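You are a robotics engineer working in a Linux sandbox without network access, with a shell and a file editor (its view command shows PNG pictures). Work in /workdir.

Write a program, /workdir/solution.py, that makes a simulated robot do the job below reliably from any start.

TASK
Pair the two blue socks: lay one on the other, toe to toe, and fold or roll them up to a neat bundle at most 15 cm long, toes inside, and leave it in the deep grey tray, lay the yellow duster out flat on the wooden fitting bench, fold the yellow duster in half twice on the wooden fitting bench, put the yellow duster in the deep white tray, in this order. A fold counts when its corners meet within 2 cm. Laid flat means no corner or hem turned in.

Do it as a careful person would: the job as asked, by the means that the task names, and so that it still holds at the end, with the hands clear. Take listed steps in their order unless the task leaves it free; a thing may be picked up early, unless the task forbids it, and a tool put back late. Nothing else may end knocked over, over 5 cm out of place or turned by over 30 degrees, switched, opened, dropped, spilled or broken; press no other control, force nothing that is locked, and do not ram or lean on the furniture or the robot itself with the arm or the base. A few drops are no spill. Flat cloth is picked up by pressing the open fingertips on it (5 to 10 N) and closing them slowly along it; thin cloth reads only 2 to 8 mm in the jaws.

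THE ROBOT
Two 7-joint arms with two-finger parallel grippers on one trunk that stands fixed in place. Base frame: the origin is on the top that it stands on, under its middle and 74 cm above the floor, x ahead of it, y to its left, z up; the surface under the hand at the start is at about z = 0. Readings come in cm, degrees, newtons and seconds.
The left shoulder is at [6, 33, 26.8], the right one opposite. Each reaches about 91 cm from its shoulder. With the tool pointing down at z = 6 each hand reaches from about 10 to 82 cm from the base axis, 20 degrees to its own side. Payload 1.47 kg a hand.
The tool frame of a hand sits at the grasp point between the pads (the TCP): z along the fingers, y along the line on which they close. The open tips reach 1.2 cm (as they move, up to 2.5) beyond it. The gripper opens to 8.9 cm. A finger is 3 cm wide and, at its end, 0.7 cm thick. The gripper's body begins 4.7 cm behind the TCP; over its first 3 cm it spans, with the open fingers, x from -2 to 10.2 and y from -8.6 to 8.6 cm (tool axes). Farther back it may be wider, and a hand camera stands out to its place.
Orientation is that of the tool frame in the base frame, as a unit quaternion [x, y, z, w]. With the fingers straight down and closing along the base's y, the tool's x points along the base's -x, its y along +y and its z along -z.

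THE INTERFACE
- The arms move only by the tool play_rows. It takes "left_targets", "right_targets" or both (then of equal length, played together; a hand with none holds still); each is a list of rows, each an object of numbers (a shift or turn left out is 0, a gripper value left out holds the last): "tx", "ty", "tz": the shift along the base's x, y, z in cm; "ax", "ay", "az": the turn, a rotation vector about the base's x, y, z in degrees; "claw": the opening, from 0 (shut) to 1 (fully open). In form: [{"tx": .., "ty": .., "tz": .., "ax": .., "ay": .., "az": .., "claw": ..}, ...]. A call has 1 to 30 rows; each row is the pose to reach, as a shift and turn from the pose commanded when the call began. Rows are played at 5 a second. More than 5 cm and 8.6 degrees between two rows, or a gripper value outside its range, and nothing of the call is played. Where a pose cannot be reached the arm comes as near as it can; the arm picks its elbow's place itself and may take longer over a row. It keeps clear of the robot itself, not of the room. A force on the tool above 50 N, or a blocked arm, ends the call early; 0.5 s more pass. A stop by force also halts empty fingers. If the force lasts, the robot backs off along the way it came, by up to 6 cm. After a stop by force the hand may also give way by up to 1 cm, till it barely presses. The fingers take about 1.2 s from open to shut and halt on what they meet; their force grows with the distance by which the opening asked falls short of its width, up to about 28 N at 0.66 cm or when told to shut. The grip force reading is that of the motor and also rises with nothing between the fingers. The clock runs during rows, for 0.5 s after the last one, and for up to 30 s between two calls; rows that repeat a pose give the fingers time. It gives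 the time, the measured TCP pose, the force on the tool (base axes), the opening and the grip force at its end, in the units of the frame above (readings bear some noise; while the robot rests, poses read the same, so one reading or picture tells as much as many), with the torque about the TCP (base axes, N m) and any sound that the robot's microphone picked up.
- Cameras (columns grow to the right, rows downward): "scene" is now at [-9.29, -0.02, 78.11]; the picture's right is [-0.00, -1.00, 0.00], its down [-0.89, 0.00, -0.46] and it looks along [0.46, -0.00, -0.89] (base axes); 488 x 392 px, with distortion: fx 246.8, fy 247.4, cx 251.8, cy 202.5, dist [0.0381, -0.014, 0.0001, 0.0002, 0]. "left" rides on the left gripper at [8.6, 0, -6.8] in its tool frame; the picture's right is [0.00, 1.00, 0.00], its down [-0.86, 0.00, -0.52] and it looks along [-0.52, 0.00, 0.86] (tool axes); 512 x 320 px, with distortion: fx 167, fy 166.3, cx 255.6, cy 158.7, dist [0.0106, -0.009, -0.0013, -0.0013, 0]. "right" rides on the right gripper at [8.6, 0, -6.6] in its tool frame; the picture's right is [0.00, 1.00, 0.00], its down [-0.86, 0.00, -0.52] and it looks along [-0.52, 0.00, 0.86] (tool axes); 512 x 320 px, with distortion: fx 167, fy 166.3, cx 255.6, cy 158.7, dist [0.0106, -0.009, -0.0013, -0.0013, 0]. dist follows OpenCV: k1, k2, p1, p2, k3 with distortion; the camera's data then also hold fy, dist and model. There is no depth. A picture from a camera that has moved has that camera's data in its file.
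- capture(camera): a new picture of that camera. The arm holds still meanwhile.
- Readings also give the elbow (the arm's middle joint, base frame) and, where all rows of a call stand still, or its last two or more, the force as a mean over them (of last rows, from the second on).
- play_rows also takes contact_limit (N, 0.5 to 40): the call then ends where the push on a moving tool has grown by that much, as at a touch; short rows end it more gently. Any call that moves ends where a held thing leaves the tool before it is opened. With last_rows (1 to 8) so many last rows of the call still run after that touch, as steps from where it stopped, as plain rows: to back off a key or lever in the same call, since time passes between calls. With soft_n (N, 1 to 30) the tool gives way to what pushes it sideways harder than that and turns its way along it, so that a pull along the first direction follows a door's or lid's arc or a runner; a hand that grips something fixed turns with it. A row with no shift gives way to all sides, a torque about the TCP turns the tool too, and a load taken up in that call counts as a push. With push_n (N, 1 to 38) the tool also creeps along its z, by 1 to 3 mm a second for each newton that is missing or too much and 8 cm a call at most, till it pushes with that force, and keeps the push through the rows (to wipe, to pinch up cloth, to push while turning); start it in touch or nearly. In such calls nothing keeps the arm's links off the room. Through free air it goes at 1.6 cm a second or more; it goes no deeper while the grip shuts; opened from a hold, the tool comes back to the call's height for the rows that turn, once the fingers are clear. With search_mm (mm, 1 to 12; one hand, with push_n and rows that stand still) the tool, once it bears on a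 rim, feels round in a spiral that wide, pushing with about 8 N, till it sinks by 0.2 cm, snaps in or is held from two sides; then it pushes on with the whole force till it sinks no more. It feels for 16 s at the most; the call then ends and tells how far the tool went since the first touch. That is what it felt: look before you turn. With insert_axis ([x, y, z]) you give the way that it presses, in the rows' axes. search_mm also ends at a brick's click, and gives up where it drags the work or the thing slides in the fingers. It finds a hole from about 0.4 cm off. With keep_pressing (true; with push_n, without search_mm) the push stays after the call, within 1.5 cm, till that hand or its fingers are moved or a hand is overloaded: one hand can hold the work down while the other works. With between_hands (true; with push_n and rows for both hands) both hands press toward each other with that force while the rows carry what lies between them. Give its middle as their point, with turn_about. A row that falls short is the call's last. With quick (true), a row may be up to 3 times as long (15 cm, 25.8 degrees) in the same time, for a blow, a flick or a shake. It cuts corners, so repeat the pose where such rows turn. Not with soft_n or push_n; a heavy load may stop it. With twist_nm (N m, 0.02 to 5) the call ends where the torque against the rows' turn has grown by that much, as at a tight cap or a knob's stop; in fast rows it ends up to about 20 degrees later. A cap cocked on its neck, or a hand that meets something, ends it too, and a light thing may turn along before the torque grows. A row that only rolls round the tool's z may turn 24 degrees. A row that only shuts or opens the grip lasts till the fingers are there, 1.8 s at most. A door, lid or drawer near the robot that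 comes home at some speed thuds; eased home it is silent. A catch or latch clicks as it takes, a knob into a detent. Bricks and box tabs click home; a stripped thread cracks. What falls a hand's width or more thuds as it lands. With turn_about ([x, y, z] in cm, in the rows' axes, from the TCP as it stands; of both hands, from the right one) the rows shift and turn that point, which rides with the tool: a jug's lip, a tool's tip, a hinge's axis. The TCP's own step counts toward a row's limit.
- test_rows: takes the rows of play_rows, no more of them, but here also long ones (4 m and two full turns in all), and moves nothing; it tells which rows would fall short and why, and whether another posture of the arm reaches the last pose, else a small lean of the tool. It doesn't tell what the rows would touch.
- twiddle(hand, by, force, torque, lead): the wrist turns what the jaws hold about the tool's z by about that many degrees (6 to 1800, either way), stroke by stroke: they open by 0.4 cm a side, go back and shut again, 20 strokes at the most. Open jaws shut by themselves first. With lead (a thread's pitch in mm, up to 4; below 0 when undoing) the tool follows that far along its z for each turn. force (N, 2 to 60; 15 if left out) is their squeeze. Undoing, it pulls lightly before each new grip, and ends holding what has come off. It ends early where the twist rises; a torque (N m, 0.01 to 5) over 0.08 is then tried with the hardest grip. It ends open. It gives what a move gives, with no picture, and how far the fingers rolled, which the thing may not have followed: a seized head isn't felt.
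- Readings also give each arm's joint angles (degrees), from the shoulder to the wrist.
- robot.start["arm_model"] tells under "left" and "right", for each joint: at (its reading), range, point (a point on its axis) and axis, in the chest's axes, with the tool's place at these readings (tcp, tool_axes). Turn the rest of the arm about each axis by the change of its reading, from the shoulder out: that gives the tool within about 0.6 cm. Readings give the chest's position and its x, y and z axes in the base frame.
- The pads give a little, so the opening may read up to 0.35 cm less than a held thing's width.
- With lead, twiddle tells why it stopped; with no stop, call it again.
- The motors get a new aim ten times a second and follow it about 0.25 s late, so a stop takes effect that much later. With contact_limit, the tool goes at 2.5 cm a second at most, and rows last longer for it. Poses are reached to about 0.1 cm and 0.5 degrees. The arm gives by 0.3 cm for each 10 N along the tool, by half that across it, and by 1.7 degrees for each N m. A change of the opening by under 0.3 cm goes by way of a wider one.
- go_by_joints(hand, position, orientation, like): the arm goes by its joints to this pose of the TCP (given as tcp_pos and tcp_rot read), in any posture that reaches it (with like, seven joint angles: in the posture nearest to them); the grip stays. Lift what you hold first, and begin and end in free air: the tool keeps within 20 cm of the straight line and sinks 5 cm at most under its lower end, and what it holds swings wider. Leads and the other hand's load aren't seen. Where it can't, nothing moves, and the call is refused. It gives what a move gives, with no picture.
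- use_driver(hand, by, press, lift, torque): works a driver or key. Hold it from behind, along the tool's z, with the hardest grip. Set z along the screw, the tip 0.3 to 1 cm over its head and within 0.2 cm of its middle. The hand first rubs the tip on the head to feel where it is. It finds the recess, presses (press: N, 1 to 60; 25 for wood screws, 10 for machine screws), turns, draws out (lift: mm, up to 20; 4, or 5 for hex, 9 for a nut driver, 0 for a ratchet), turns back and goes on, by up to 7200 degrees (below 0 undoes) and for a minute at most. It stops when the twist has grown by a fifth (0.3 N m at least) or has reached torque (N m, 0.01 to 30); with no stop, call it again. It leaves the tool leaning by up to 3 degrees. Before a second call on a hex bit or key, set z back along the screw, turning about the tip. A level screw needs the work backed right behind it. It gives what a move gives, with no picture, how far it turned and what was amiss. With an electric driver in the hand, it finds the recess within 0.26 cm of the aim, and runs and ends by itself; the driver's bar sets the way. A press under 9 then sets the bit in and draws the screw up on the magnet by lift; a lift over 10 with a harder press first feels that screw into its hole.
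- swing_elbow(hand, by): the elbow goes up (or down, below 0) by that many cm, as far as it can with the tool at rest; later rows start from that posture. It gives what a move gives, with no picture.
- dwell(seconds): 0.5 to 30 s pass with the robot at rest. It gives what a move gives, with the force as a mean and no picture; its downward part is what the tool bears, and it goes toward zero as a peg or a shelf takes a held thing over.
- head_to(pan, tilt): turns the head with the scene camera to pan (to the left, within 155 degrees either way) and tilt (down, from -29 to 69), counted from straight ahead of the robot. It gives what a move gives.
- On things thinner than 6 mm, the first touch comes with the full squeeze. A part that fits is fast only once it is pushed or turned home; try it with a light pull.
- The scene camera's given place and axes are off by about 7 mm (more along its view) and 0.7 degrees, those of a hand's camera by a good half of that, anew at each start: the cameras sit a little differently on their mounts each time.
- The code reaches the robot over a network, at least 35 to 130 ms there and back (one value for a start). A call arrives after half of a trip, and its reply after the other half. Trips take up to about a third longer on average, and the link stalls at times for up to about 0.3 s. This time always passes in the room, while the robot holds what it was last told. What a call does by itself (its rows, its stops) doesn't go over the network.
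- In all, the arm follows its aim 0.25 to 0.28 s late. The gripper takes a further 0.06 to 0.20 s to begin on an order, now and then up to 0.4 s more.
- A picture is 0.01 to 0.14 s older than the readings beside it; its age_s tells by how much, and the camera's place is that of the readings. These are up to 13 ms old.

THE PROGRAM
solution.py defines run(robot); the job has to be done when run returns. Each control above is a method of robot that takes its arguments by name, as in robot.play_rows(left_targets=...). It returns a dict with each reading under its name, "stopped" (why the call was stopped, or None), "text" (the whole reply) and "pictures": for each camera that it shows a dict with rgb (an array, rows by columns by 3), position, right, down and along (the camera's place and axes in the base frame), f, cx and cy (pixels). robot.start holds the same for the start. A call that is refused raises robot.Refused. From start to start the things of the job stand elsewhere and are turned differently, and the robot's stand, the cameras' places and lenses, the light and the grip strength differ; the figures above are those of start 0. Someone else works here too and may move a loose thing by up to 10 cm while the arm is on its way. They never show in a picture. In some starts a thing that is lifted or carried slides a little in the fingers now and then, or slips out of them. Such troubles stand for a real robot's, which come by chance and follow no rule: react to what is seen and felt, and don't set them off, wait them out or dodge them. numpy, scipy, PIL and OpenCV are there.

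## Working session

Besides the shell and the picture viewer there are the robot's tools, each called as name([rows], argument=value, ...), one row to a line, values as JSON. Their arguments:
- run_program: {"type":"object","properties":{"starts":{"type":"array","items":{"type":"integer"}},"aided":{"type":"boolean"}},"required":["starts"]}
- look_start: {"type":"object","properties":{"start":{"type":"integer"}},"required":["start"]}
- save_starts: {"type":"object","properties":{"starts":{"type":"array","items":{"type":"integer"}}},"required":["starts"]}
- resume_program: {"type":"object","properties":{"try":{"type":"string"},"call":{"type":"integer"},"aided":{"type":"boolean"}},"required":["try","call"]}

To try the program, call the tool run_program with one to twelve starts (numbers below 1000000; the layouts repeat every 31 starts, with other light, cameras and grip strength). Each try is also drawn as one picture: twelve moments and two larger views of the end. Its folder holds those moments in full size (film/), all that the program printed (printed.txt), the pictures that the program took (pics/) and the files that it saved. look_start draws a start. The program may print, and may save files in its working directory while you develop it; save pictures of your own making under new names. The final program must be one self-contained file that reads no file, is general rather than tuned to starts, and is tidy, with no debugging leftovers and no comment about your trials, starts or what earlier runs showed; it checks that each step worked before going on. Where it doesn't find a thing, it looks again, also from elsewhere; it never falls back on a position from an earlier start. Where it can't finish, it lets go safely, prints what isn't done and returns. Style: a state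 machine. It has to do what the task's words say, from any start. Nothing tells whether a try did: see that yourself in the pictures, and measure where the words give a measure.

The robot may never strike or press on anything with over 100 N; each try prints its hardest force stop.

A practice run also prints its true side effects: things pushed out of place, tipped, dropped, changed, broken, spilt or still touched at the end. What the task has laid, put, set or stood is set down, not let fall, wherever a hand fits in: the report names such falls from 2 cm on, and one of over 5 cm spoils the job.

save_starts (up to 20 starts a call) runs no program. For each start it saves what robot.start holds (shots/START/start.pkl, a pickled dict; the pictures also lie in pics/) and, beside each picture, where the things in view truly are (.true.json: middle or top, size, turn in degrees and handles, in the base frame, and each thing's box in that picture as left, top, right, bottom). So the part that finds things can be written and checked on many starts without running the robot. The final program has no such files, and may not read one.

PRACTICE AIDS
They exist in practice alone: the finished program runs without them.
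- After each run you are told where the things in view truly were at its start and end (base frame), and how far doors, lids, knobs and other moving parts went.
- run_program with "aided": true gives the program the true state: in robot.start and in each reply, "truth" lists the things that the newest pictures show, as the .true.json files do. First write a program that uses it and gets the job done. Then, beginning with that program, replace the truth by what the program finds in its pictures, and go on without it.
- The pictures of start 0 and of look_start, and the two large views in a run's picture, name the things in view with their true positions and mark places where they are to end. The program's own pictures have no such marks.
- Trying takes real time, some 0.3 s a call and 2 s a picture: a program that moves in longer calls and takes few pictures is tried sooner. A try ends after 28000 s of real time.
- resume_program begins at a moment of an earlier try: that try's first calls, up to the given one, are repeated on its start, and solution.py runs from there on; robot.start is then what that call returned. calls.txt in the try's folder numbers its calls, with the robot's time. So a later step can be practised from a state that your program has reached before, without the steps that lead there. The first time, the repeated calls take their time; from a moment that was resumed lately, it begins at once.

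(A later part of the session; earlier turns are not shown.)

```bash
cd /workdir; ls; wc -l src/*.py; cat dev/build.sh; nproc; free -g
```

```text
__pycache__
dev
pics
runs
shots
solution.py
src
src_v1
src_v2
src_v3
src_v4
src_v5
src_v6
start0
view
   389 src/a_geometry.py
   373 src/b_vision.py
   292 src/c_arms.py
   392 src/d_plans.py
   391 src/e_job.py
    19 src/z_run.py
  1856 total
#!/bin/bash
cd /workdir; cat src/[a-z]_*.py "$@" > solution.py; python -m py_compile solution.py && wc -l solution.py
2
               total        used        free      shared  buff/cache   available
Mem:               3           0           3           0           0           3
Swap:              0           0           0
```

```bash
cd /workdir; cat src/a_geometry.py
```

```text
"""Pairs the blue socks and puts them in the grey tray, then lays out the yellow duster, folds it
twice and puts it in the white tray.

Lengths are in cm and angles in degrees, in the robot's base frame; the bench top is at z = 0.
"""
from collections import Counter
from contextlib import suppress
from dataclasses import dataclass, field, replace
from itertools import chain, permutations, product, repeat

import cv2
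import numpy as np
from scipy import ndimage
from scipy.optimize import least_squares
from scipy.spatial.transform import Rotation

HANDS = ("left", "right")
OTHER = {"left": "right", "right": "left"}
SHOULDER = {"left": np.array([6.0, 33.0, 26.8]), "right": np.array([6.0, -33.0, 26.8])}
OPEN = 8.89                 # widest opening of the jaws
CAMERA_IN_TOOL = np.array([8.6, 0.0, -6.7])
CAMERA_AXES = np.array([[0.0, 1.0, 0.0], [-0.855, 0.0, -0.518], [-0.518, 0.0, 0.855]])     # right, down, along
UPPER_ARM, FOREARM = 29.8, 35.1
ELBOW_SET = 10.2            # angle from the upper arm's axis forward to the elbow
FOREARM_SET = 12.75         # angle from the line between elbow and wrist down to the forearm's axis
HAND_LENGTH = 27.2          # from the shut fingertips back to the wrist
WRIST_OFFSET = 7.6          # from the tool's axis across to the wrist joint
WRIST_SPAN = (14.0, 63.4)   # usable distances of the wrist joint from the shoulder
SHELF_HEIGHT, SHELF_DEPTH = 61.5, 24.0      # of the shelf on the wall behind the bench
ARM_BASE, SHOULDER_BULK, MAST = 8.5, 11.0, 4.0      # radii of an arm's base, of its shoulder and of the head's mast
ROLL_LIMIT = 160.0          # of the camera's heading, from straight away from the shoulder
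SIGN = {"left": 1.0, "right": -1.0}
CLEAR = 11.0                # height at which the fingertips pass over everything on the bench
FINGER_END = 0.7            # thickness of a fingertip
TRAY_SIDE, TRAY_HEIGHT, TRAY_FLOOR = 20.0, 4.6, 0.4


class Setback(Exception):
    """A step went wrong in a way that a new look and another attempt may mend."""


class NoWay(Setback):
    """A move was refused; nothing has moved."""


def best(options):
    """The option with the highest score, which is its first entry."""
    option = max(options, key=lambda option: option[0], default=None)
    if option is None:
        raise Setback("there is no way to take the cloth")
    return option


# --------------------------------------------------------------------------------------------
# Plane geometry and poses
# --------------------------------------------------------------------------------------------

def unit(angle):
    return np.stack([np.cos(np.radians(angle)), np.sin(np.radians(angle))], -1)


def heading(v):
    return np.degrees(np.arctan2(v[..., 1], v[..., 0]))


def wrap(angle, around=0.0, period=360.0):
    return (angle - around + period / 2) % period - period / 2 + around


def norm(v):
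    return np.linalg.norm(v, axis=-1)


def direction(v):
    return v / np.maximum(norm(v), 1e-9)[..., None]


def left_of(v):
    return np.stack([-v[..., 1], v[..., 0]], -1)


def dot(a, b):
    return (a * b).sum(axis=-1)


def cross(a, b):
    return a[..., 0] * b[..., 1] - a[..., 1] * b[..., 0]


def turned(v, angle):
    c, s = unit(angle)
    return np.asarray(v) @ np.array([[c, s], [-s, c]])


def raised(xy, z):
    xy, z = np.broadcast_arrays(xy, np.asarray(z)[..., None])
    return np.concatenate([xy, z[..., :1]], -1)


def fit_line(points):
    """Middle and direction of the best line through points, pointing from the first to the last."""
    middle = points.mean(axis=0)
    along = np.linalg.svd(points - middle, full_matrices=False)[2][0]
    return middle, along if along @ (points[-1] - points[0]) >= 0 else -along


def meet(a, b):
    """Where two lines, each given as (point, direction), cross."""
    slope = cross(a[1], b[1])
    return a[0] + a[1] * cross(b[0] - a[0], b[1]) / (slope if abs(slope) > 1e-6 else 1e-6)


def finger_length(opening):
    """How far the fingertips reach beyond the TCP: they swing forward as they close."""
    return 5.5 * np.sqrt(1 - (0.6448 - (OPEN - opening) / 11) ** 2) - 3.0


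@dataclass
class Pose:
    """A hand's pose: where its fingertips are, the heading of its camera side (the jaws close
    across that), and the heading and angle by which the fingers lean from straight down."""
    xy: np.ndarray
    z: float
    turn: float
    lean: np.ndarray = field(default_factory=lambda: np.zeros(2))

    def rotation(self):
        tilt = Rotation.from_rotvec([self.lean[1], -self.lean[0], 0.0], degrees=True)
        return tilt * Rotation.from_euler("yz", [180.0, self.turn - 180.0], degrees=True)

    def axes(self):
        """The directions of the camera side, of the jaws' closing and of the fingers. The fields may be arrays."""
        way, (cos, sin) = direction(self.lean), np.moveaxis(unit(norm(self.lean)), -1, 0)
        level = [raised(v + way * (dot(v, way) * (cos - 1))[..., None], dot(v, way) * sin) for v in (unit(self.turn), unit(self.turn + 90))]
        return *level, raised(way * sin[..., None], -cos)

    def gripper(self, opening):
        """Points on the outside of the fingers and on the lower edges of the gripper's body."""
        back = np.arange(0.0, 7.1, 0.7)
        out = np.minimum(opening / 2 + FINGER_END + 0.53 * back, 8.6)
        points = [(x, side * y, -b) for x in (-1.5, 1.5) for side in (-1, 1) for y, b in zip(out, back)]
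        points += [(x, y, -4.7 - finger_length(opening)) for x in np.linspace(-2.0, 10.2, 6) for y in (-3.5, 0.0, 3.5)]
        return raised(self.xy, self.z)[..., None, :] + np.array(points) @ np.stack(np.broadcast_arrays(*self.axes()), -2)

    def tcp(self, opening):
        return np.r_[self.xy, self.z] - self.rotation().apply([0.0, 0.0, finger_length(opening)])

    def toward(self, other, share):
        return Pose(self.xy + (other.xy - self.xy) * share, self.z + (other.z - self.z) * share,
                    self.turn + (other.turn - self.turn) * share, self.lean + (other.lean - self.lean) * share)

    def at(self, index):
        """One pose out of a pose whose fields are arrays."""
        shape = np.broadcast_shapes(self.xy.shape[:-1], np.shape(self.z), np.shape(self.turn))
        xy, lean = (np.broadcast_to(v, shape + (2,))[index] for v in (self.xy, self.lean))
        return Pose(xy, *(float(np.broadcast_to(v, shape)[index]) for v in (self.z, self.turn)), lean)

    def shifted(self, by=(0.0, 0.0), up=0.0):
        return replace(self, xy=self.xy + by, z=self.z + up)

    @staticmethod
    def stacked(poses):
        return Pose(*(np.array([getattr(pose, name) for pose in poses]) for name in ("xy", "z", "turn", "lean")))

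    @staticmethod
    def of_joints(hand, joints):
        """The poses of an arm with its elbow straight up, for rows of joint angles."""
        bearing, upper, fore = -SIGN[hand] * joints[:, 0], joints[:, 1], joints[:, 1] + joints[:, 3]
        fingers = fore + joints[:, 5]
        rise, reach = (UPPER_ARM * unit(upper + ELBOW_SET) + FOREARM * unit(fore - FOREARM_SET)
                       + WRIST_OFFSET * unit(fingers - 90) + HAND_LENGTH * unit(fingers)).T
        return Pose(SHOULDER[hand][:2] + unit(bearing) * reach[:, None], SHOULDER[hand][2] + rise,
                    bearing + SIGN[hand] * joints[:, 6], unit(bearing) * (180 - fingers)[:, None])

    @staticmethod
    def of_tool(tcp, rotation, opening):
        fingers = rotation.apply([0.0, 0.0, 1.0])
        lean = direction(fingers[:2]) * np.degrees(np.arccos(np.clip(-fingers[2], -1, 1)))
        upright = Rotation.from_rotvec([-lean[1], lean[0], 0.0], degrees=True) * rotation
        tip = tcp + fingers * finger_length(opening)
        return Pose(tip[:2], float(tip[2]), heading(upright.apply([1.0, 0.0, 0.0])), lean)


@dataclass
class Box:
    """A rectangle on the bench."""
    centre: np.ndarray
    angle: float
    size: np.ndarray

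    def local(self, xy):
        return turned(xy - self.centre, -self.angle)

    def distance(self, xy):
        """How far points are outside it; below zero inside."""
        beyond = np.abs(self.local(xy)) - self.size / 2
        return norm(np.maximum(beyond, 0.0)) + np.minimum(beyond.max(axis=-1), 0.0)

    def corners(self):
        return self.centre + turned(np.array([[1, 1], [-1, 1], [-1, -1], [1, -1]]) * self.size / 2, self.angle)

    @staticmethod
    def around(points):
        """The least rectangle round points, with its long side first."""
        centre, size, angle = cv2.minAreaRect(np.asarray(points, np.float32))
        return Box(np.array(centre), angle + 90 * (size[0] < size[1]), np.array(sorted(size, reverse=True)))


class Balls:
    """Balls that cover something. Their centres may have leading axes, for many places at once."""

    def __init__(self, centres, radii):
        self.centres, self.radii = np.asarray(centres, float), np.asarray(radii, float)

    def gap(self, other):
        apart = norm(self.centres[..., :, None, :] - other.centres[..., None, :, :])
        return (apart - self.radii[:, None] - other.radii).min(axis=(-1, -2))


class Arm(Balls):
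    """An arm at a pose, with its elbow straight up. The pose's fields may be arrays."""
    RADII = np.array([8.8, 6.5, 6.5, 5.0, 6.0, 5.5, 10.5, 7.5, 4.5, 5.0, 5.0])
    RIDGE_RADII = np.array([4.5, 4.25, 4.0, 4.0, 4.5, 5.3])
    HAND = slice(-3, None)

    def __init__(self, hand, pose):
        def slope_of(v):
            return np.degrees(np.arctan2(dot(v, outward), v[..., 2]))

        def sloping(angle):
            return raised(outward[..., :2] * unit(angle)[..., 1:], unit(angle)[..., 0])

        shoulder, tip = SHOULDER[hand], raised(pose.xy, pose.z)
        camera, across, fingers = pose.axes()
        flange, body = tip - HAND_LENGTH * fingers, tip - 9.5 * fingers
        outward = raised(direction((flange - shoulder)[..., :2]), 0.0)
        wrist = flange - WRIST_OFFSET * direction(outward - fingers * dot(outward, fingers)[..., None])
        span = norm(wrist - shoulder)
        bend = np.arccos(np.clip((UPPER_ARM ** 2 + span ** 2 - FOREARM ** 2) / (2 * UPPER_ARM * span), -1, 1))
        upper = slope_of(wrist - shoulder) - np.degrees(bend) - ELBOW_SET
        elbow = shoulder + UPPER_ARM * sloping(upper + ELBOW_SET)
        fore = slope_of(wrist - elbow) + FOREARM_SET
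        parts = [shoulder + 15.5 * sloping(upper), *(elbow + raised(side * left_of(outward), 0.0) for side in (-7.0, 1.5)),
                 *(wrist - length * sloping(fore) for length in (28.0, 21.0, 11.0)), wrist, flange,
                 body + 8.6 * camera, body + 3.0 * across, body - 3.0 * across]
        super().__init__(np.stack(np.broadcast_arrays(*parts), -2), self.RADII)
        hub, tube = elbow - raised(9.0 * left_of(outward), 0.0), wrist - 24.3 * sloping(fore)
        ridge = [hub + (tube - hub) * share for share in (0.4, 0.7, 1.0)] + [wrist - length * sloping(fore) for length in (16.0, 8.0, 0.0)]
        self.ridge = Balls(np.stack(ridge, -2), self.RIDGE_RADII)       # a closer fit of its highest parts
        self.roll = pose.turn - heading(outward)
        self.joints = (-SIGN[hand] * heading(outward), upper, 0.0, fore - upper, 0.0, slope_of(fingers) % 360 - fore, SIGN[hand] * self.roll)
        self.limits = np.minimum(np.minimum(span - WRIST_SPAN[0], WRIST_SPAN[1] - span), (ROLL_LIMIT - np.abs(self.roll)) / 3)


class Room:
    """The bench, the walls that may stand along it, the trays on it and where an idle hand waits."""

    def __init__(self, bench):
        self.bench = bench
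        self.trays = {}
        normals = unit(bench.angle + np.arange(4) * 90.0)
        offsets = normals @ bench.centre + np.tile(bench.size / 2, 2)
        back = 1 if offsets[1] > offsets[3] else 3
        right_end = 0 if normals[0, 1] < normals[2, 1] else 2
        self.wall_normals = normals[[back, right_end]]
        self.wall_offsets = np.maximum(offsets[[back, right_end]], self.wall_normals @ SHOULDER["right"][:2] + Arm.RADII[0] + 0.7)
        self.home = {hand: self.aside(hand) for hand in HANDS}

    def aside(self, hand, box=None, other=None):
        """Where an idle hand waits: far to its own side, and clear of a box at which the other arm looks."""
        bearing, reach = (v.ravel() for v in np.meshgrid(SIGN[hand] * np.arange(-45.0, 61.0, 5.0), np.arange(29.0, 62.0, 2.0)))
        poses = Pose(SHOULDER[hand][:2] + reach[:, None] * unit(bearing), CLEAR, bearing)
        score = SIGN[hand] * poses.xy[:, 1] - reach + 30 * np.minimum(self.margin(hand, poses), 1.0)
        if box:
            score += 8 * np.minimum(box.distance(poses.xy), 10.0) + 30 * np.minimum(Arm(hand, poses).gap(other), 3.0)
        return poses.at(score.argmax())

    def off_obstacles(self, xy):
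        """How far points of the bench top are from the trays and the robot's own feet."""
        feet = [norm(xy - foot[:2]) - 7.5 for foot in (*SHOULDER.values(), np.zeros(2))]
        return np.min(feet + [tray.distance(xy) for tray in self.trays.values()], axis=0)

    def free(self, xy):
        """How far points are inside the clear part of the bench top."""
        return np.minimum(-self.bench.distance(xy), self.off_obstacles(xy))

    def off_walls(self, arm):
        """How far an arm is from the walls and the shelf. The narrow room under the shelf counts threefold."""
        gaps = self.wall_offsets - arm.centres[..., :2] @ self.wall_normals.T - arm.radii[:, None]
        before = self.wall_offsets[0] - SHELF_DEPTH - arm.ridge.centres[..., :2] @ self.wall_normals[0]
        under = SHELF_HEIGHT - arm.ridge.centres[..., 2]
        off_shelf = np.hypot(np.maximum(before, 0.0), np.maximum(under, 0.0)) + np.minimum(np.maximum(before, under), 0.0) - arm.ridge.radii
        return np.minimum(gaps.min(axis=(-1, -2)), 3 * (off_shelf.min(axis=-1) - 0.2))

    def off_rims(self, pose, opening):
        """How far the gripper is from the walls of the trays, be it inside or outside them."""
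        points = pose.gripper(opening)
        over = np.maximum(points[..., 2] - TRAY_HEIGHT, 0.0)
        return np.min([np.hypot(tray.distance(points[..., :2]), over).min(axis=-1) for tray in self.trays.values()], axis=0) - 0.5

    def off_idle(self, hand, pose):
        """How far an arm is from the other one at its home."""
        return Arm(hand, pose).gap(Arm(OTHER[hand], self.home[OTHER[hand]]))

    def margin(self, hand, pose, alone=False):
        """The room, in cm, that an arm has left at poses to its own limits, the robot and the walls,
        and when it works alone also to the other arm at home."""
        arm = Arm(hand, pose)
        xy = arm.centres[..., :2]
        off_bases = [(norm(xy - base[:2]) - ARM_BASE - arm.radii)[..., Arm.HAND].min(axis=-1) for base in SHOULDER.values()]
        off_shoulder = arm.gap(Balls([SHOULDER[OTHER[hand]]], [SHOULDER_BULK]))
        margin = np.min([arm.limits, self.off_walls(arm), (norm(xy) - MAST - arm.radii).min(axis=-1), off_shoulder, *off_bases], axis=0)
        return np.minimum(margin, self.off_idle(hand, pose)) if alone else margin

    def leaning(self, hand, pose, alone=False):
        """The least extra lean, away from the shoulder or toward it, that brings poses within
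        reach, and the margin that they have with it."""
        outward = direction(pose.xy - SHOULDER[hand][:2])
        best_lean, best = pose.lean + 0 * outward, self.margin(hand, pose)
        for extra in np.outer(np.arange(5.0, 46.0, 5.0), (1, -1)).ravel():
            if np.all(best >= 0):
                break
            lean = pose.lean + outward * extra
            margin = self.margin(hand, replace(pose, lean=lean))
            better = (best < 0) & (margin > best + 0.2) & (norm(lean) <= 55)
            best_lean, best = np.where(better[..., None], lean, best_lean), np.where(better, margin, best)
        return best_lean, np.minimum(best, self.off_idle(hand, replace(pose, lean=best_lean))) if alone else best

    def within_reach(self, hand, pose):
        return replace(pose, lean=self.leaning(hand, pose)[0])

    def eased(self, hand, rows):
        """Rows of poses with a smoothly changing extra lean where they would be out of reach."""
        poses = Pose.stacked(rows)
        if self.margin(hand, poses).min() >= 0:
            return rows
        extras = np.arange(-60.0, 61.0, 5.0)
        leans = poses.lean[:, None] + extras[:, None] * direction(poses.xy - SHOULDER[hand][:2])[:, None]
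        margins = self.margin(hand, Pose(poses.xy[:, None], poses.z[:, None], poses.turn[:, None], leans))
        costs = 10 * np.maximum(0.3 - margins, 0.0) + np.abs(extras) / 100 + np.maximum(norm(leans) - 55.0, 0.0)
        change = np.abs(extras[:, None] - extras)
        change = np.where(change <= 10, change ** 2 / 500, np.inf)
        total, origins = np.where(extras == 0, 0.0, np.inf), []
        for cost in costs:
            origins.append((total + change).argmin(axis=1))
            total = (total + change).min(axis=1) + cost
        picks = [(total + np.abs(extras) / 10).argmin()]
        for origin in origins[:0:-1]:
            picks.append(origin[picks[-1]])
        return [replace(row, lean=lean[pick]) for row, lean, pick in zip(rows, leans, picks[::-1])]

    def rows(self, starts, paths, step):
        """The rows that take the hands along paths, leaning where they have to."""
        rows = in_rows(starts, {hand: [self.within_reach(hand, pose) for pose in path] for hand, path in paths.items()}, step)
        return in_rows(starts, {hand: self.eased(hand, rows[hand]) for hand in rows}, 4.8, 8.3)

    def ease_of(self, starts, paths):
        """How well one hand or both can follow paths: zero at best, and far below where they cannot."""
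        rows = {hand: Pose.stacked(rows) for hand, rows in self.rows(starts, paths, 4.0).items()}
        scores = [4 * min(self.margin(hand, poses, alone=len(rows) == 1).min(), 0.0) - norm(poses.lean).max() / 30 for hand, poses in rows.items()]
        if len(rows) == 2:
            scores.append(Arm("left", rows["left"]).gap(Arm("right", rows["right"])).min() - 2.0)
        return min(scores)


def in_rows(starts, paths, step, most_swing=7.8):
    """Paths cut into rows of step cm at most, so that both hands pass their poses together."""
    rows = {hand: [] for hand in paths}
    for goals in zip(*paths.values()):
        goals, count = dict(zip(paths, goals)), 1
        for hand, goal in goals.items():
            swing = np.hypot(goal.turn - starts[hand].turn, norm(goal.lean - starts[hand].lean))
            way = norm(goal.tcp(0.0) - starts[hand].tcp(0.0))
            count = max(count, int(np.ceil(way / step)), int(np.ceil(swing / most_swing)))
        for hand, goal in goals.items():
            rows[hand] += [starts[hand].toward(goal, k / count) for k in range(1, count + 1)]
        starts = goals
    return rows


def unwound(hand, pose):
    """The same pose with its turn counted so that the wrist is not rolled past its stop."""
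    return replace(pose, turn=pose.turn + wrap(Arm(hand, pose).roll) - Arm(hand, pose).roll)


def by_finger(xy, z, side, turn, tilt, opening):
    """The pose that has the finger on one side at a place, and higher than the other by a tilt."""
    cos, sin = unit(tilt)
    return Pose(xy - side * cos * opening / 2, z - sin * opening / 2, turn, side * tilt)
```

```bash
cd /workdir; cat src/c_arms.py
```

```text
# --------------------------------------------------------------------------------------------
# Arms
# --------------------------------------------------------------------------------------------

PRESS = 0.45                # how far a pinch presses beyond the first touch
EMPTY = 0.15                # shut jaws that read less hold nothing
SWEEP = 11                  # poses at which a move by the joints is checked


class Arms:
    """Moves, pinches and looks with either hand or both. Paths are given as {hand: [Pose, ...]}."""

    def __init__(self, robot):
        self.robot = robot
        self.room = None
        self.reading = robot.start
        self.aim = {hand: self.measured(hand) for hand in HANDS}
        self.turn = {hand: self.turn_by_joints(hand) for hand in HANDS}
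        self.opening = {hand: OPEN for hand in HANDS}
        self.mount_errors = {hand: [] for hand in HANDS}

    def measured(self, hand):
        return np.array(self.reading[hand + "_tcp_pos"], float), Rotation.from_quat(self.reading[hand + "_tcp_rot"])

    def joints(self, hand):
        return np.array(self.reading[hand + "_joint angles"], float)

    def turn_by_joints(self, hand):
        """Roughly the hand's turn, counted the way that its wrist is wound."""
        outward = heading(self.measured(hand)[0][:2] - SHOULDER[hand][:2])
        return outward + self.joints(hand)[6] * SIGN[hand]

    def force(self, hand):
        return np.array(self.reading.get(hand + "_mean force", self.reading[hand + "_ft_force"]), float)

    def width(self, hand):
        return float(self.reading[hand + "_gripper_width"])

    def holds(self, hand):
        return self.opening[hand] == 0.0

    def pose(self, hand):
        pose = Pose.of_tool(*self.aim[hand], self.opening[hand])
        return replace(pose, turn=wrap(pose.turn, self.turn[hand]))

    def poses(self):
        return {hand: self.pose(hand) for hand in HANDS}

    def move(self, control, goals, **arguments):
        """Calls one of the robot's controls and returns why it stopped short of the goals, if it did."""
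        try:
            self.reading = control(**arguments)
        except self.robot.Refused as refusal:
            raise NoWay(f"a move was refused: {refusal}")
        stopped = self.reading["stopped"]
        for hand in set(HANDS) - set(goals):
            if norm(self.measured(hand)[0] - self.aim[hand][0]) > 0.8:
                self.aim[hand] = self.measured(hand)
        for hand, goal in goals.items():
            position, rotation = self.measured(hand)
            miss = norm(position - goal.tcp(self.opening[hand]))
            if stopped or miss > 0.8 or np.degrees((rotation * goal.rotation().inv()).magnitude()) > 3:
                self.aim[hand], self.turn[hand] = (position, rotation), self.turn_by_joints(hand)
            else:
                self.aim[hand], self.turn[hand] = (goal.tcp(self.opening[hand]), goal.rotation()), goal.turn
            if miss > 2.0 and not stopped:
                stopped = f"the {hand} hand fell short"
        return stopped

    def play(self, rows, openings=None, **options):
        """Plays rows of poses, as many for each hand, with the jaws' opening for each row if it is to
        change. Returns why they were stopped, if they were."""
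        def row(hand, pose, opening):
            position, rotation = self.aim[hand]
            values = (*(pose.tcp(opening) - position), *(pose.rotation() * rotation.inv()).as_rotvec(degrees=True), opening / OPEN)
            return dict(zip(("tx", "ty", "tz", "ax", "ay", "az", "claw"), map(float, values)))

        rows = {hand: list(zip(poses, repeat(self.opening[hand]) if openings is None else openings)) for hand, poses in rows.items()}
        for first in range(0, len(next(iter(rows.values()))), 30):
            part = {hand: steps[first:first + 30] for hand, steps in rows.items()}
            targets = {hand + "_targets": [row(hand, *step) for step in steps] for hand, steps in part.items()}
            self.opening.update({hand: steps[-1][1] for hand, steps in part.items()})
            stopped = self.move(self.robot.play_rows, {hand: steps[-1][0] for hand, steps in part.items()}, **targets, **options)
            if stopped:
                return stopped
        return None

    def glide(self, paths, step=4.4):
        """Moves through the poses, step cm a row at most. Both hands pass their poses together."""
        rows = self.room.rows(self.poses(), paths, step)
        for hand in rows:
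            self.check_clear(hand, Pose.stacked(rows[hand]), alone=len(paths) == 1)
        stopped = self.play(rows)
        if stopped:
            raise Setback(stopped)

    def feel(self, goals, step, force):
        """Moves toward the goals until a hand meets that much resistance; tells whether one did."""
        stopped = self.play(in_rows(self.poses(), {hand: [goal] for hand, goal in goals.items()}, step), contact_limit=force)
        if stopped and "as much as was asked" not in stopped:
            raise Setback(stopped)
        return bool(stopped)

    def swing(self, hand, goal):
        """Goes to a pose by the joints, which also sets the elbow straight up."""
        self.check_clear(hand, self.swept(hand, self.pose(hand), goal), alone=True)
        stopped = self.move(self.robot.go_by_joints, {hand: goal}, hand=hand, position=goal.tcp(self.opening[hand]).tolist(),
                            orientation=goal.rotation().as_quat().tolist(), like=[float(q) for q in Arm(hand, goal).joints])
        if stopped:
            raise Setback(stopped)

    @staticmethod
    def swept(hand, start, goal):
        """The poses that a move by the joints passes."""
        return Pose.of_joints(hand, np.linspace(Arm(hand, start).joints, Arm(hand, goal).joints, SWEEP))

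    def check_clear(self, hand, poses, alone):
        now, then, other = Arm(hand, self.pose(hand)), Arm(hand, poses), Arm(OTHER[hand], self.pose(OTHER[hand]))
        if self.room.off_walls(then).min() < min(self.room.off_walls(now), 0.0) - 0.6:
            raise NoWay(f"the {hand} arm would touch a wall")
        if alone and then.gap(other).min() < min(now.gap(other), 0.0) - 1.5:
            raise NoWay(f"the {hand} arm would touch the other")

    def route(self, hand, goal, other_pose):
        """The way to a goal, direct or by one pose between, that keeps most clear, and how cramped it is."""
        start, base, other = self.pose(hand), SHOULDER[hand][:2], Arm(OTHER[hand], other_pose)
        start = replace(start, z=max(start.z, CLEAR))

        def cramped(a, b):
            poses = self.swept(hand, a, b)
            bow = np.hypot(norm(poses.xy - np.linspace(*poses.xy[[0, -1]], SWEEP)), poses.z - np.linspace(*poses.z[[0, -1]], SWEEP))
            gaps = Arm(hand, poses).gap(other)[1:]
            lacks = (0.5 - self.room.margin(hand, poses)[1:-1], 2.5 - gaps, (8.0 - gaps) / 30, (bow - 16.0) / 2, CLEAR - 2.0 - poses.z)
            return sum(np.maximum(lack, 0.0).sum() for lack in lacks) + norm(a.xy - b.xy) / 100

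        ways = [(cramped(start, goal), [goal])]
        for share in (0.0, 0.5, 1.0) if ways[0][0] > 1.0 else ():
            bearing = (1 - share) * heading(start.xy - base) + share * heading(goal.xy - base)
            roll = (Arm(hand, start).roll + Arm(hand, goal).roll) / 2
            for reach in (29.0, 37.0, 45.0, 53.0, 61.0):
                between = Pose(base + unit(bearing) * reach, CLEAR, bearing + roll)
                stop = 1.0 + max(0.5 - self.room.margin(hand, between), 0.0)
                ways.append((stop + cramped(start, between) + cramped(between, goal), [between, goal]))
        return min(ways, key=lambda way: way[0])

    def travel(self, goals, openings=()):
        """Takes hands through free air to their goals, one after the other, and a hand without one home."""
        goals = {hand: self.room.within_reach(hand, replace(goal, z=max(goal.z, CLEAR))) for hand, goal in goals.items()}
        jaws = {**self.opening, **dict(openings)}
        goals = {**self.room.home, **goals}
        now = self.poses()
        rising = {hand: [replace(now[hand], z=max(now[hand].z, CLEAR))] for hand in HANDS
                  if now[hand].z < CLEAR - 1.0 or jaws[hand] != self.opening[hand]}
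        if rising:
            self.opening.update(jaws)
            self.glide(rising)
        orders = sorted(OTHER.items(), key=lambda order: self.route(order[0], goals[order[0]], now[order[1]])[0]
                        + self.route(order[1], goals[order[1]], goals[order[0]])[0])
        for order in orders:
            try:
                for hand in order:
                    if len(in_rows(self.poses(), {hand: [goals[hand]]}, 0.5)[hand]) > 1 or abs(self.joints(hand)[2]) > 15:
                        for pose in self.route(hand, goals[hand], self.pose(OTHER[hand]))[1]:
                            self.swing(hand, pose)
                return
            except NoWay:
                continue
        for hand in orders[0]:
            self.glide({hand: self.route(hand, goals[hand], self.pose(OTHER[hand]))[1]})

    def straighten(self, hand):
        """Brings an arm out of whatever posture it has: low into the nearest roomy place, then elbow up."""
        now = self.pose(hand)
        xy = Grid(now.xy, 36.0, 3.0).points.reshape(-1, 2)
        bearing = heading(xy - SHOULDER[hand][:2])
        places = Pose(xy, CLEAR + 3.0, bearing + np.clip(now.turn - bearing, 10 - ROLL_LIMIT, ROLL_LIMIT - 10))
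        room = np.minimum(self.room.margin(hand, places), Arm(hand, places).gap(Arm(OTHER[hand], self.pose(OTHER[hand]))))
        place = places.at(np.argmax(np.minimum(room, 2.0) - norm(xy - now.xy) / 20))
        self.glide({hand: [place]})
        if Arm(hand, place).centres[2, 2] > self.reading[hand + "_elbow"][2] + 1.0:
            self.move(self.robot.swing_elbow, {}, hand=hand, by=20.0)
        self.swing(hand, place)

    def run_jaws(self, poses, openings):
        stopped = self.play(poses, openings)
        if stopped:
            raise Setback(stopped)

    def set_jaws(self, poses, opening, rest=1):
        """Slowly opens or closes the jaws with the fingertips kept at their height, then rests for some rows."""
        now = min(max(self.width(hand) for hand in poses), OPEN)
        openings = [*np.linspace(now, opening, 2 + int(abs(opening - now) / 0.9)), *[opening] * rest]
        self.run_jaws({hand: [pose] * len(openings) for hand, pose in poses.items()}, openings)

    def touch(self, grips, top):
        """Lowers the fingertips onto cloth that is no higher than top; returns how high each hand met it."""
        self.glide({hand: [replace(grip, z=top + 0.3)] for hand, grip in grips.items()}, 3.0)
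        heights = {}
        for hand, grip in grips.items():
            self.feel({hand: replace(grip, z=-0.3)}, 0.4, 3.5)
            heights[hand] = Pose.of_tool(*self.measured(hand), self.opening[hand]).z
        return heights

    def pinch(self, grips, top, press=PRESS):
        """Presses the open fingertips on cloth and closes them along it."""
        heights = self.touch(grips, top)
        self.set_jaws({hand: replace(grip, z=max(heights[hand] - press, 0.03)) for hand, grip in grips.items()}, 0.0, rest=2)
        self.check_hold(grips)

    def scoop(self, grips, inward, flap):
        """Takes layers of cloth by their edge: one fingertip presses them down and stays, while the
        other sweeps the edge in along the bench."""
        heights = self.touch(grips, flap.top)

        def pose(hand, width):
            tilt = min(np.degrees(np.arcsin(np.clip((heights[hand] - flap.sink) / (width + FINGER_END), 0.0, 1.0))), 22.0)
            return by_finger(grips[hand].xy + inward * flap.opening / 2, heights[hand] - flap.press, inward, grips[hand].turn, tilt, width)

        widths = [*np.linspace(flap.opening, flap.thickness, 2 + int((flap.opening - flap.thickness) / flap.pace)), *[flap.thickness] * 4]
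        down = in_rows(self.poses(), {hand: [pose(hand, flap.opening)] * 2 for hand in grips}, 0.5)
        self.run_jaws(down, None)
        self.run_jaws({hand: [pose(hand, width) for width in widths] for hand in grips}, widths[:-4] + [0.0] * 4)
        self.check_hold(grips)

    def check_hold(self, hands):
        for hand in hands:
            if self.width(hand) < EMPTY:
                raise Setback(f"the {hand} hand holds nothing")

    def let_go(self, hands, opening):
        poses = {hand: self.pose(hand) for hand in hands}
        self.set_jaws(poses, opening)
        self.glide({hand: [pose.shifted(up=3), pose.shifted(up=8)] for hand, pose in poses.items()}, 2.7)

    def open_from(self, hand, still, opening):
        """Opens the jaws so that the finger on one side stays where it is."""
        pose, now = self.pose(hand), self.width(hand)
        across = pose.axes()[1] * np.sign(pose.axes()[1][:2] @ still)
        widths = [*np.linspace(now, opening, 2 + int((opening - now) / 0.6)), opening]
        self.run_jaws({hand: [pose.shifted(across[:2] * (now - width) / 2, across[2] * (now - width) / 2) for width in widths]}, widths)

    def scene(self, pan, tilt=66.0):
        self.move(self.robot.head_to, {}, pan=pan, tilt=tilt)
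        return self.picture("scene")

    def picture(self, camera):
        view = View(self.robot.capture(camera=camera)["pictures"][camera])
        if camera != "scene":
            self.correct(view, camera)
            view.block(Arm(OTHER[camera], self.pose(OTHER[camera])))
            for base in SHOULDER.values():
                view.block(Balls([[*base[:2], z] for z in (3, 9, 15, 21, 27)], [6.0, 6.0, 6.5, 8.5, 10.0]))
        if self.room:
            view.balance(self.room.bench)
        return view

    def correct(self, view, hand):
        tcp, rotation = self.measured(hand)
        if self.width(hand) > OPEN - 0.1:
            error = view.mount_error(tcp, rotation)
            if error is not None:
                self.mount_errors[hand].append(error)
        if self.mount_errors[hand]:
            view.position = view.position + rotation.apply(np.median(self.mount_errors[hand], axis=0))
        view.block_fingers(tcp, rotation, self.width(hand))

    def lookout(self, hand, box):
        """A pose from which a hand's camera has a box on the bench in view, clear of its fingers, and its cost."""
        options, marks = [], np.c_[box.corners(), np.zeros(4)]
        now, outward = self.pose(hand), direction(box.centre - SHOULDER[hand][:2])
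        for height, slant, roll in product((36.0, 44.0), (0, 8, -8, 16, -16, 24, -24, 32), np.arange(-135.0, 136.0, 22.5)):
            turn = heading(outward) + roll
            pose = Pose(np.zeros(2), 0.0, turn, unit(turn) * 13.0 + outward * slant)
            camera = np.r_[box.centre - outward * height * np.tan(np.radians(slant)), height]
            tip = camera - pose.tcp(OPEN) - pose.rotation().apply(CAMERA_IN_TOOL)
            pose = replace(pose, xy=tip[:2], z=tip[2])
            right, down, along = CAMERA_AXES @ pose.rotation().inv().apply(marks - camera).T
            cut = np.max([np.abs(right) - 1.4 * along, -down - 0.88 * along, down - 0.13 * along, np.zeros(4)])
            cost = (cut + height / 8 + abs(slant) / 4 + abs(turn - now.turn) / 90 + norm(pose.xy - now.xy) / 40
                    - 100 * min(self.room.margin(hand, pose, alone=True), 1.5))
            options.append((cost, pose))
        cost, pose = min(options, key=lambda option: option[0])
        return cost + 2 * self.route(hand, pose, self.room.home[OTHER[hand]])[0], hand, pose

    def look(self, box):
        """A picture of a part of the bench from above; by the hand that is holding something, if one is."""
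        holding = [hand for hand in HANDS if self.holds(hand)]
        _, hand, pose = min((self.lookout(hand, box) for hand in holding or HANDS), key=lambda option: option[0])
        self.travel({hand: pose, OTHER[hand]: self.room.aside(OTHER[hand], box, Arm(hand, pose))}, {} if holding else {hand: OPEN})
        return self.picture(hand)
```

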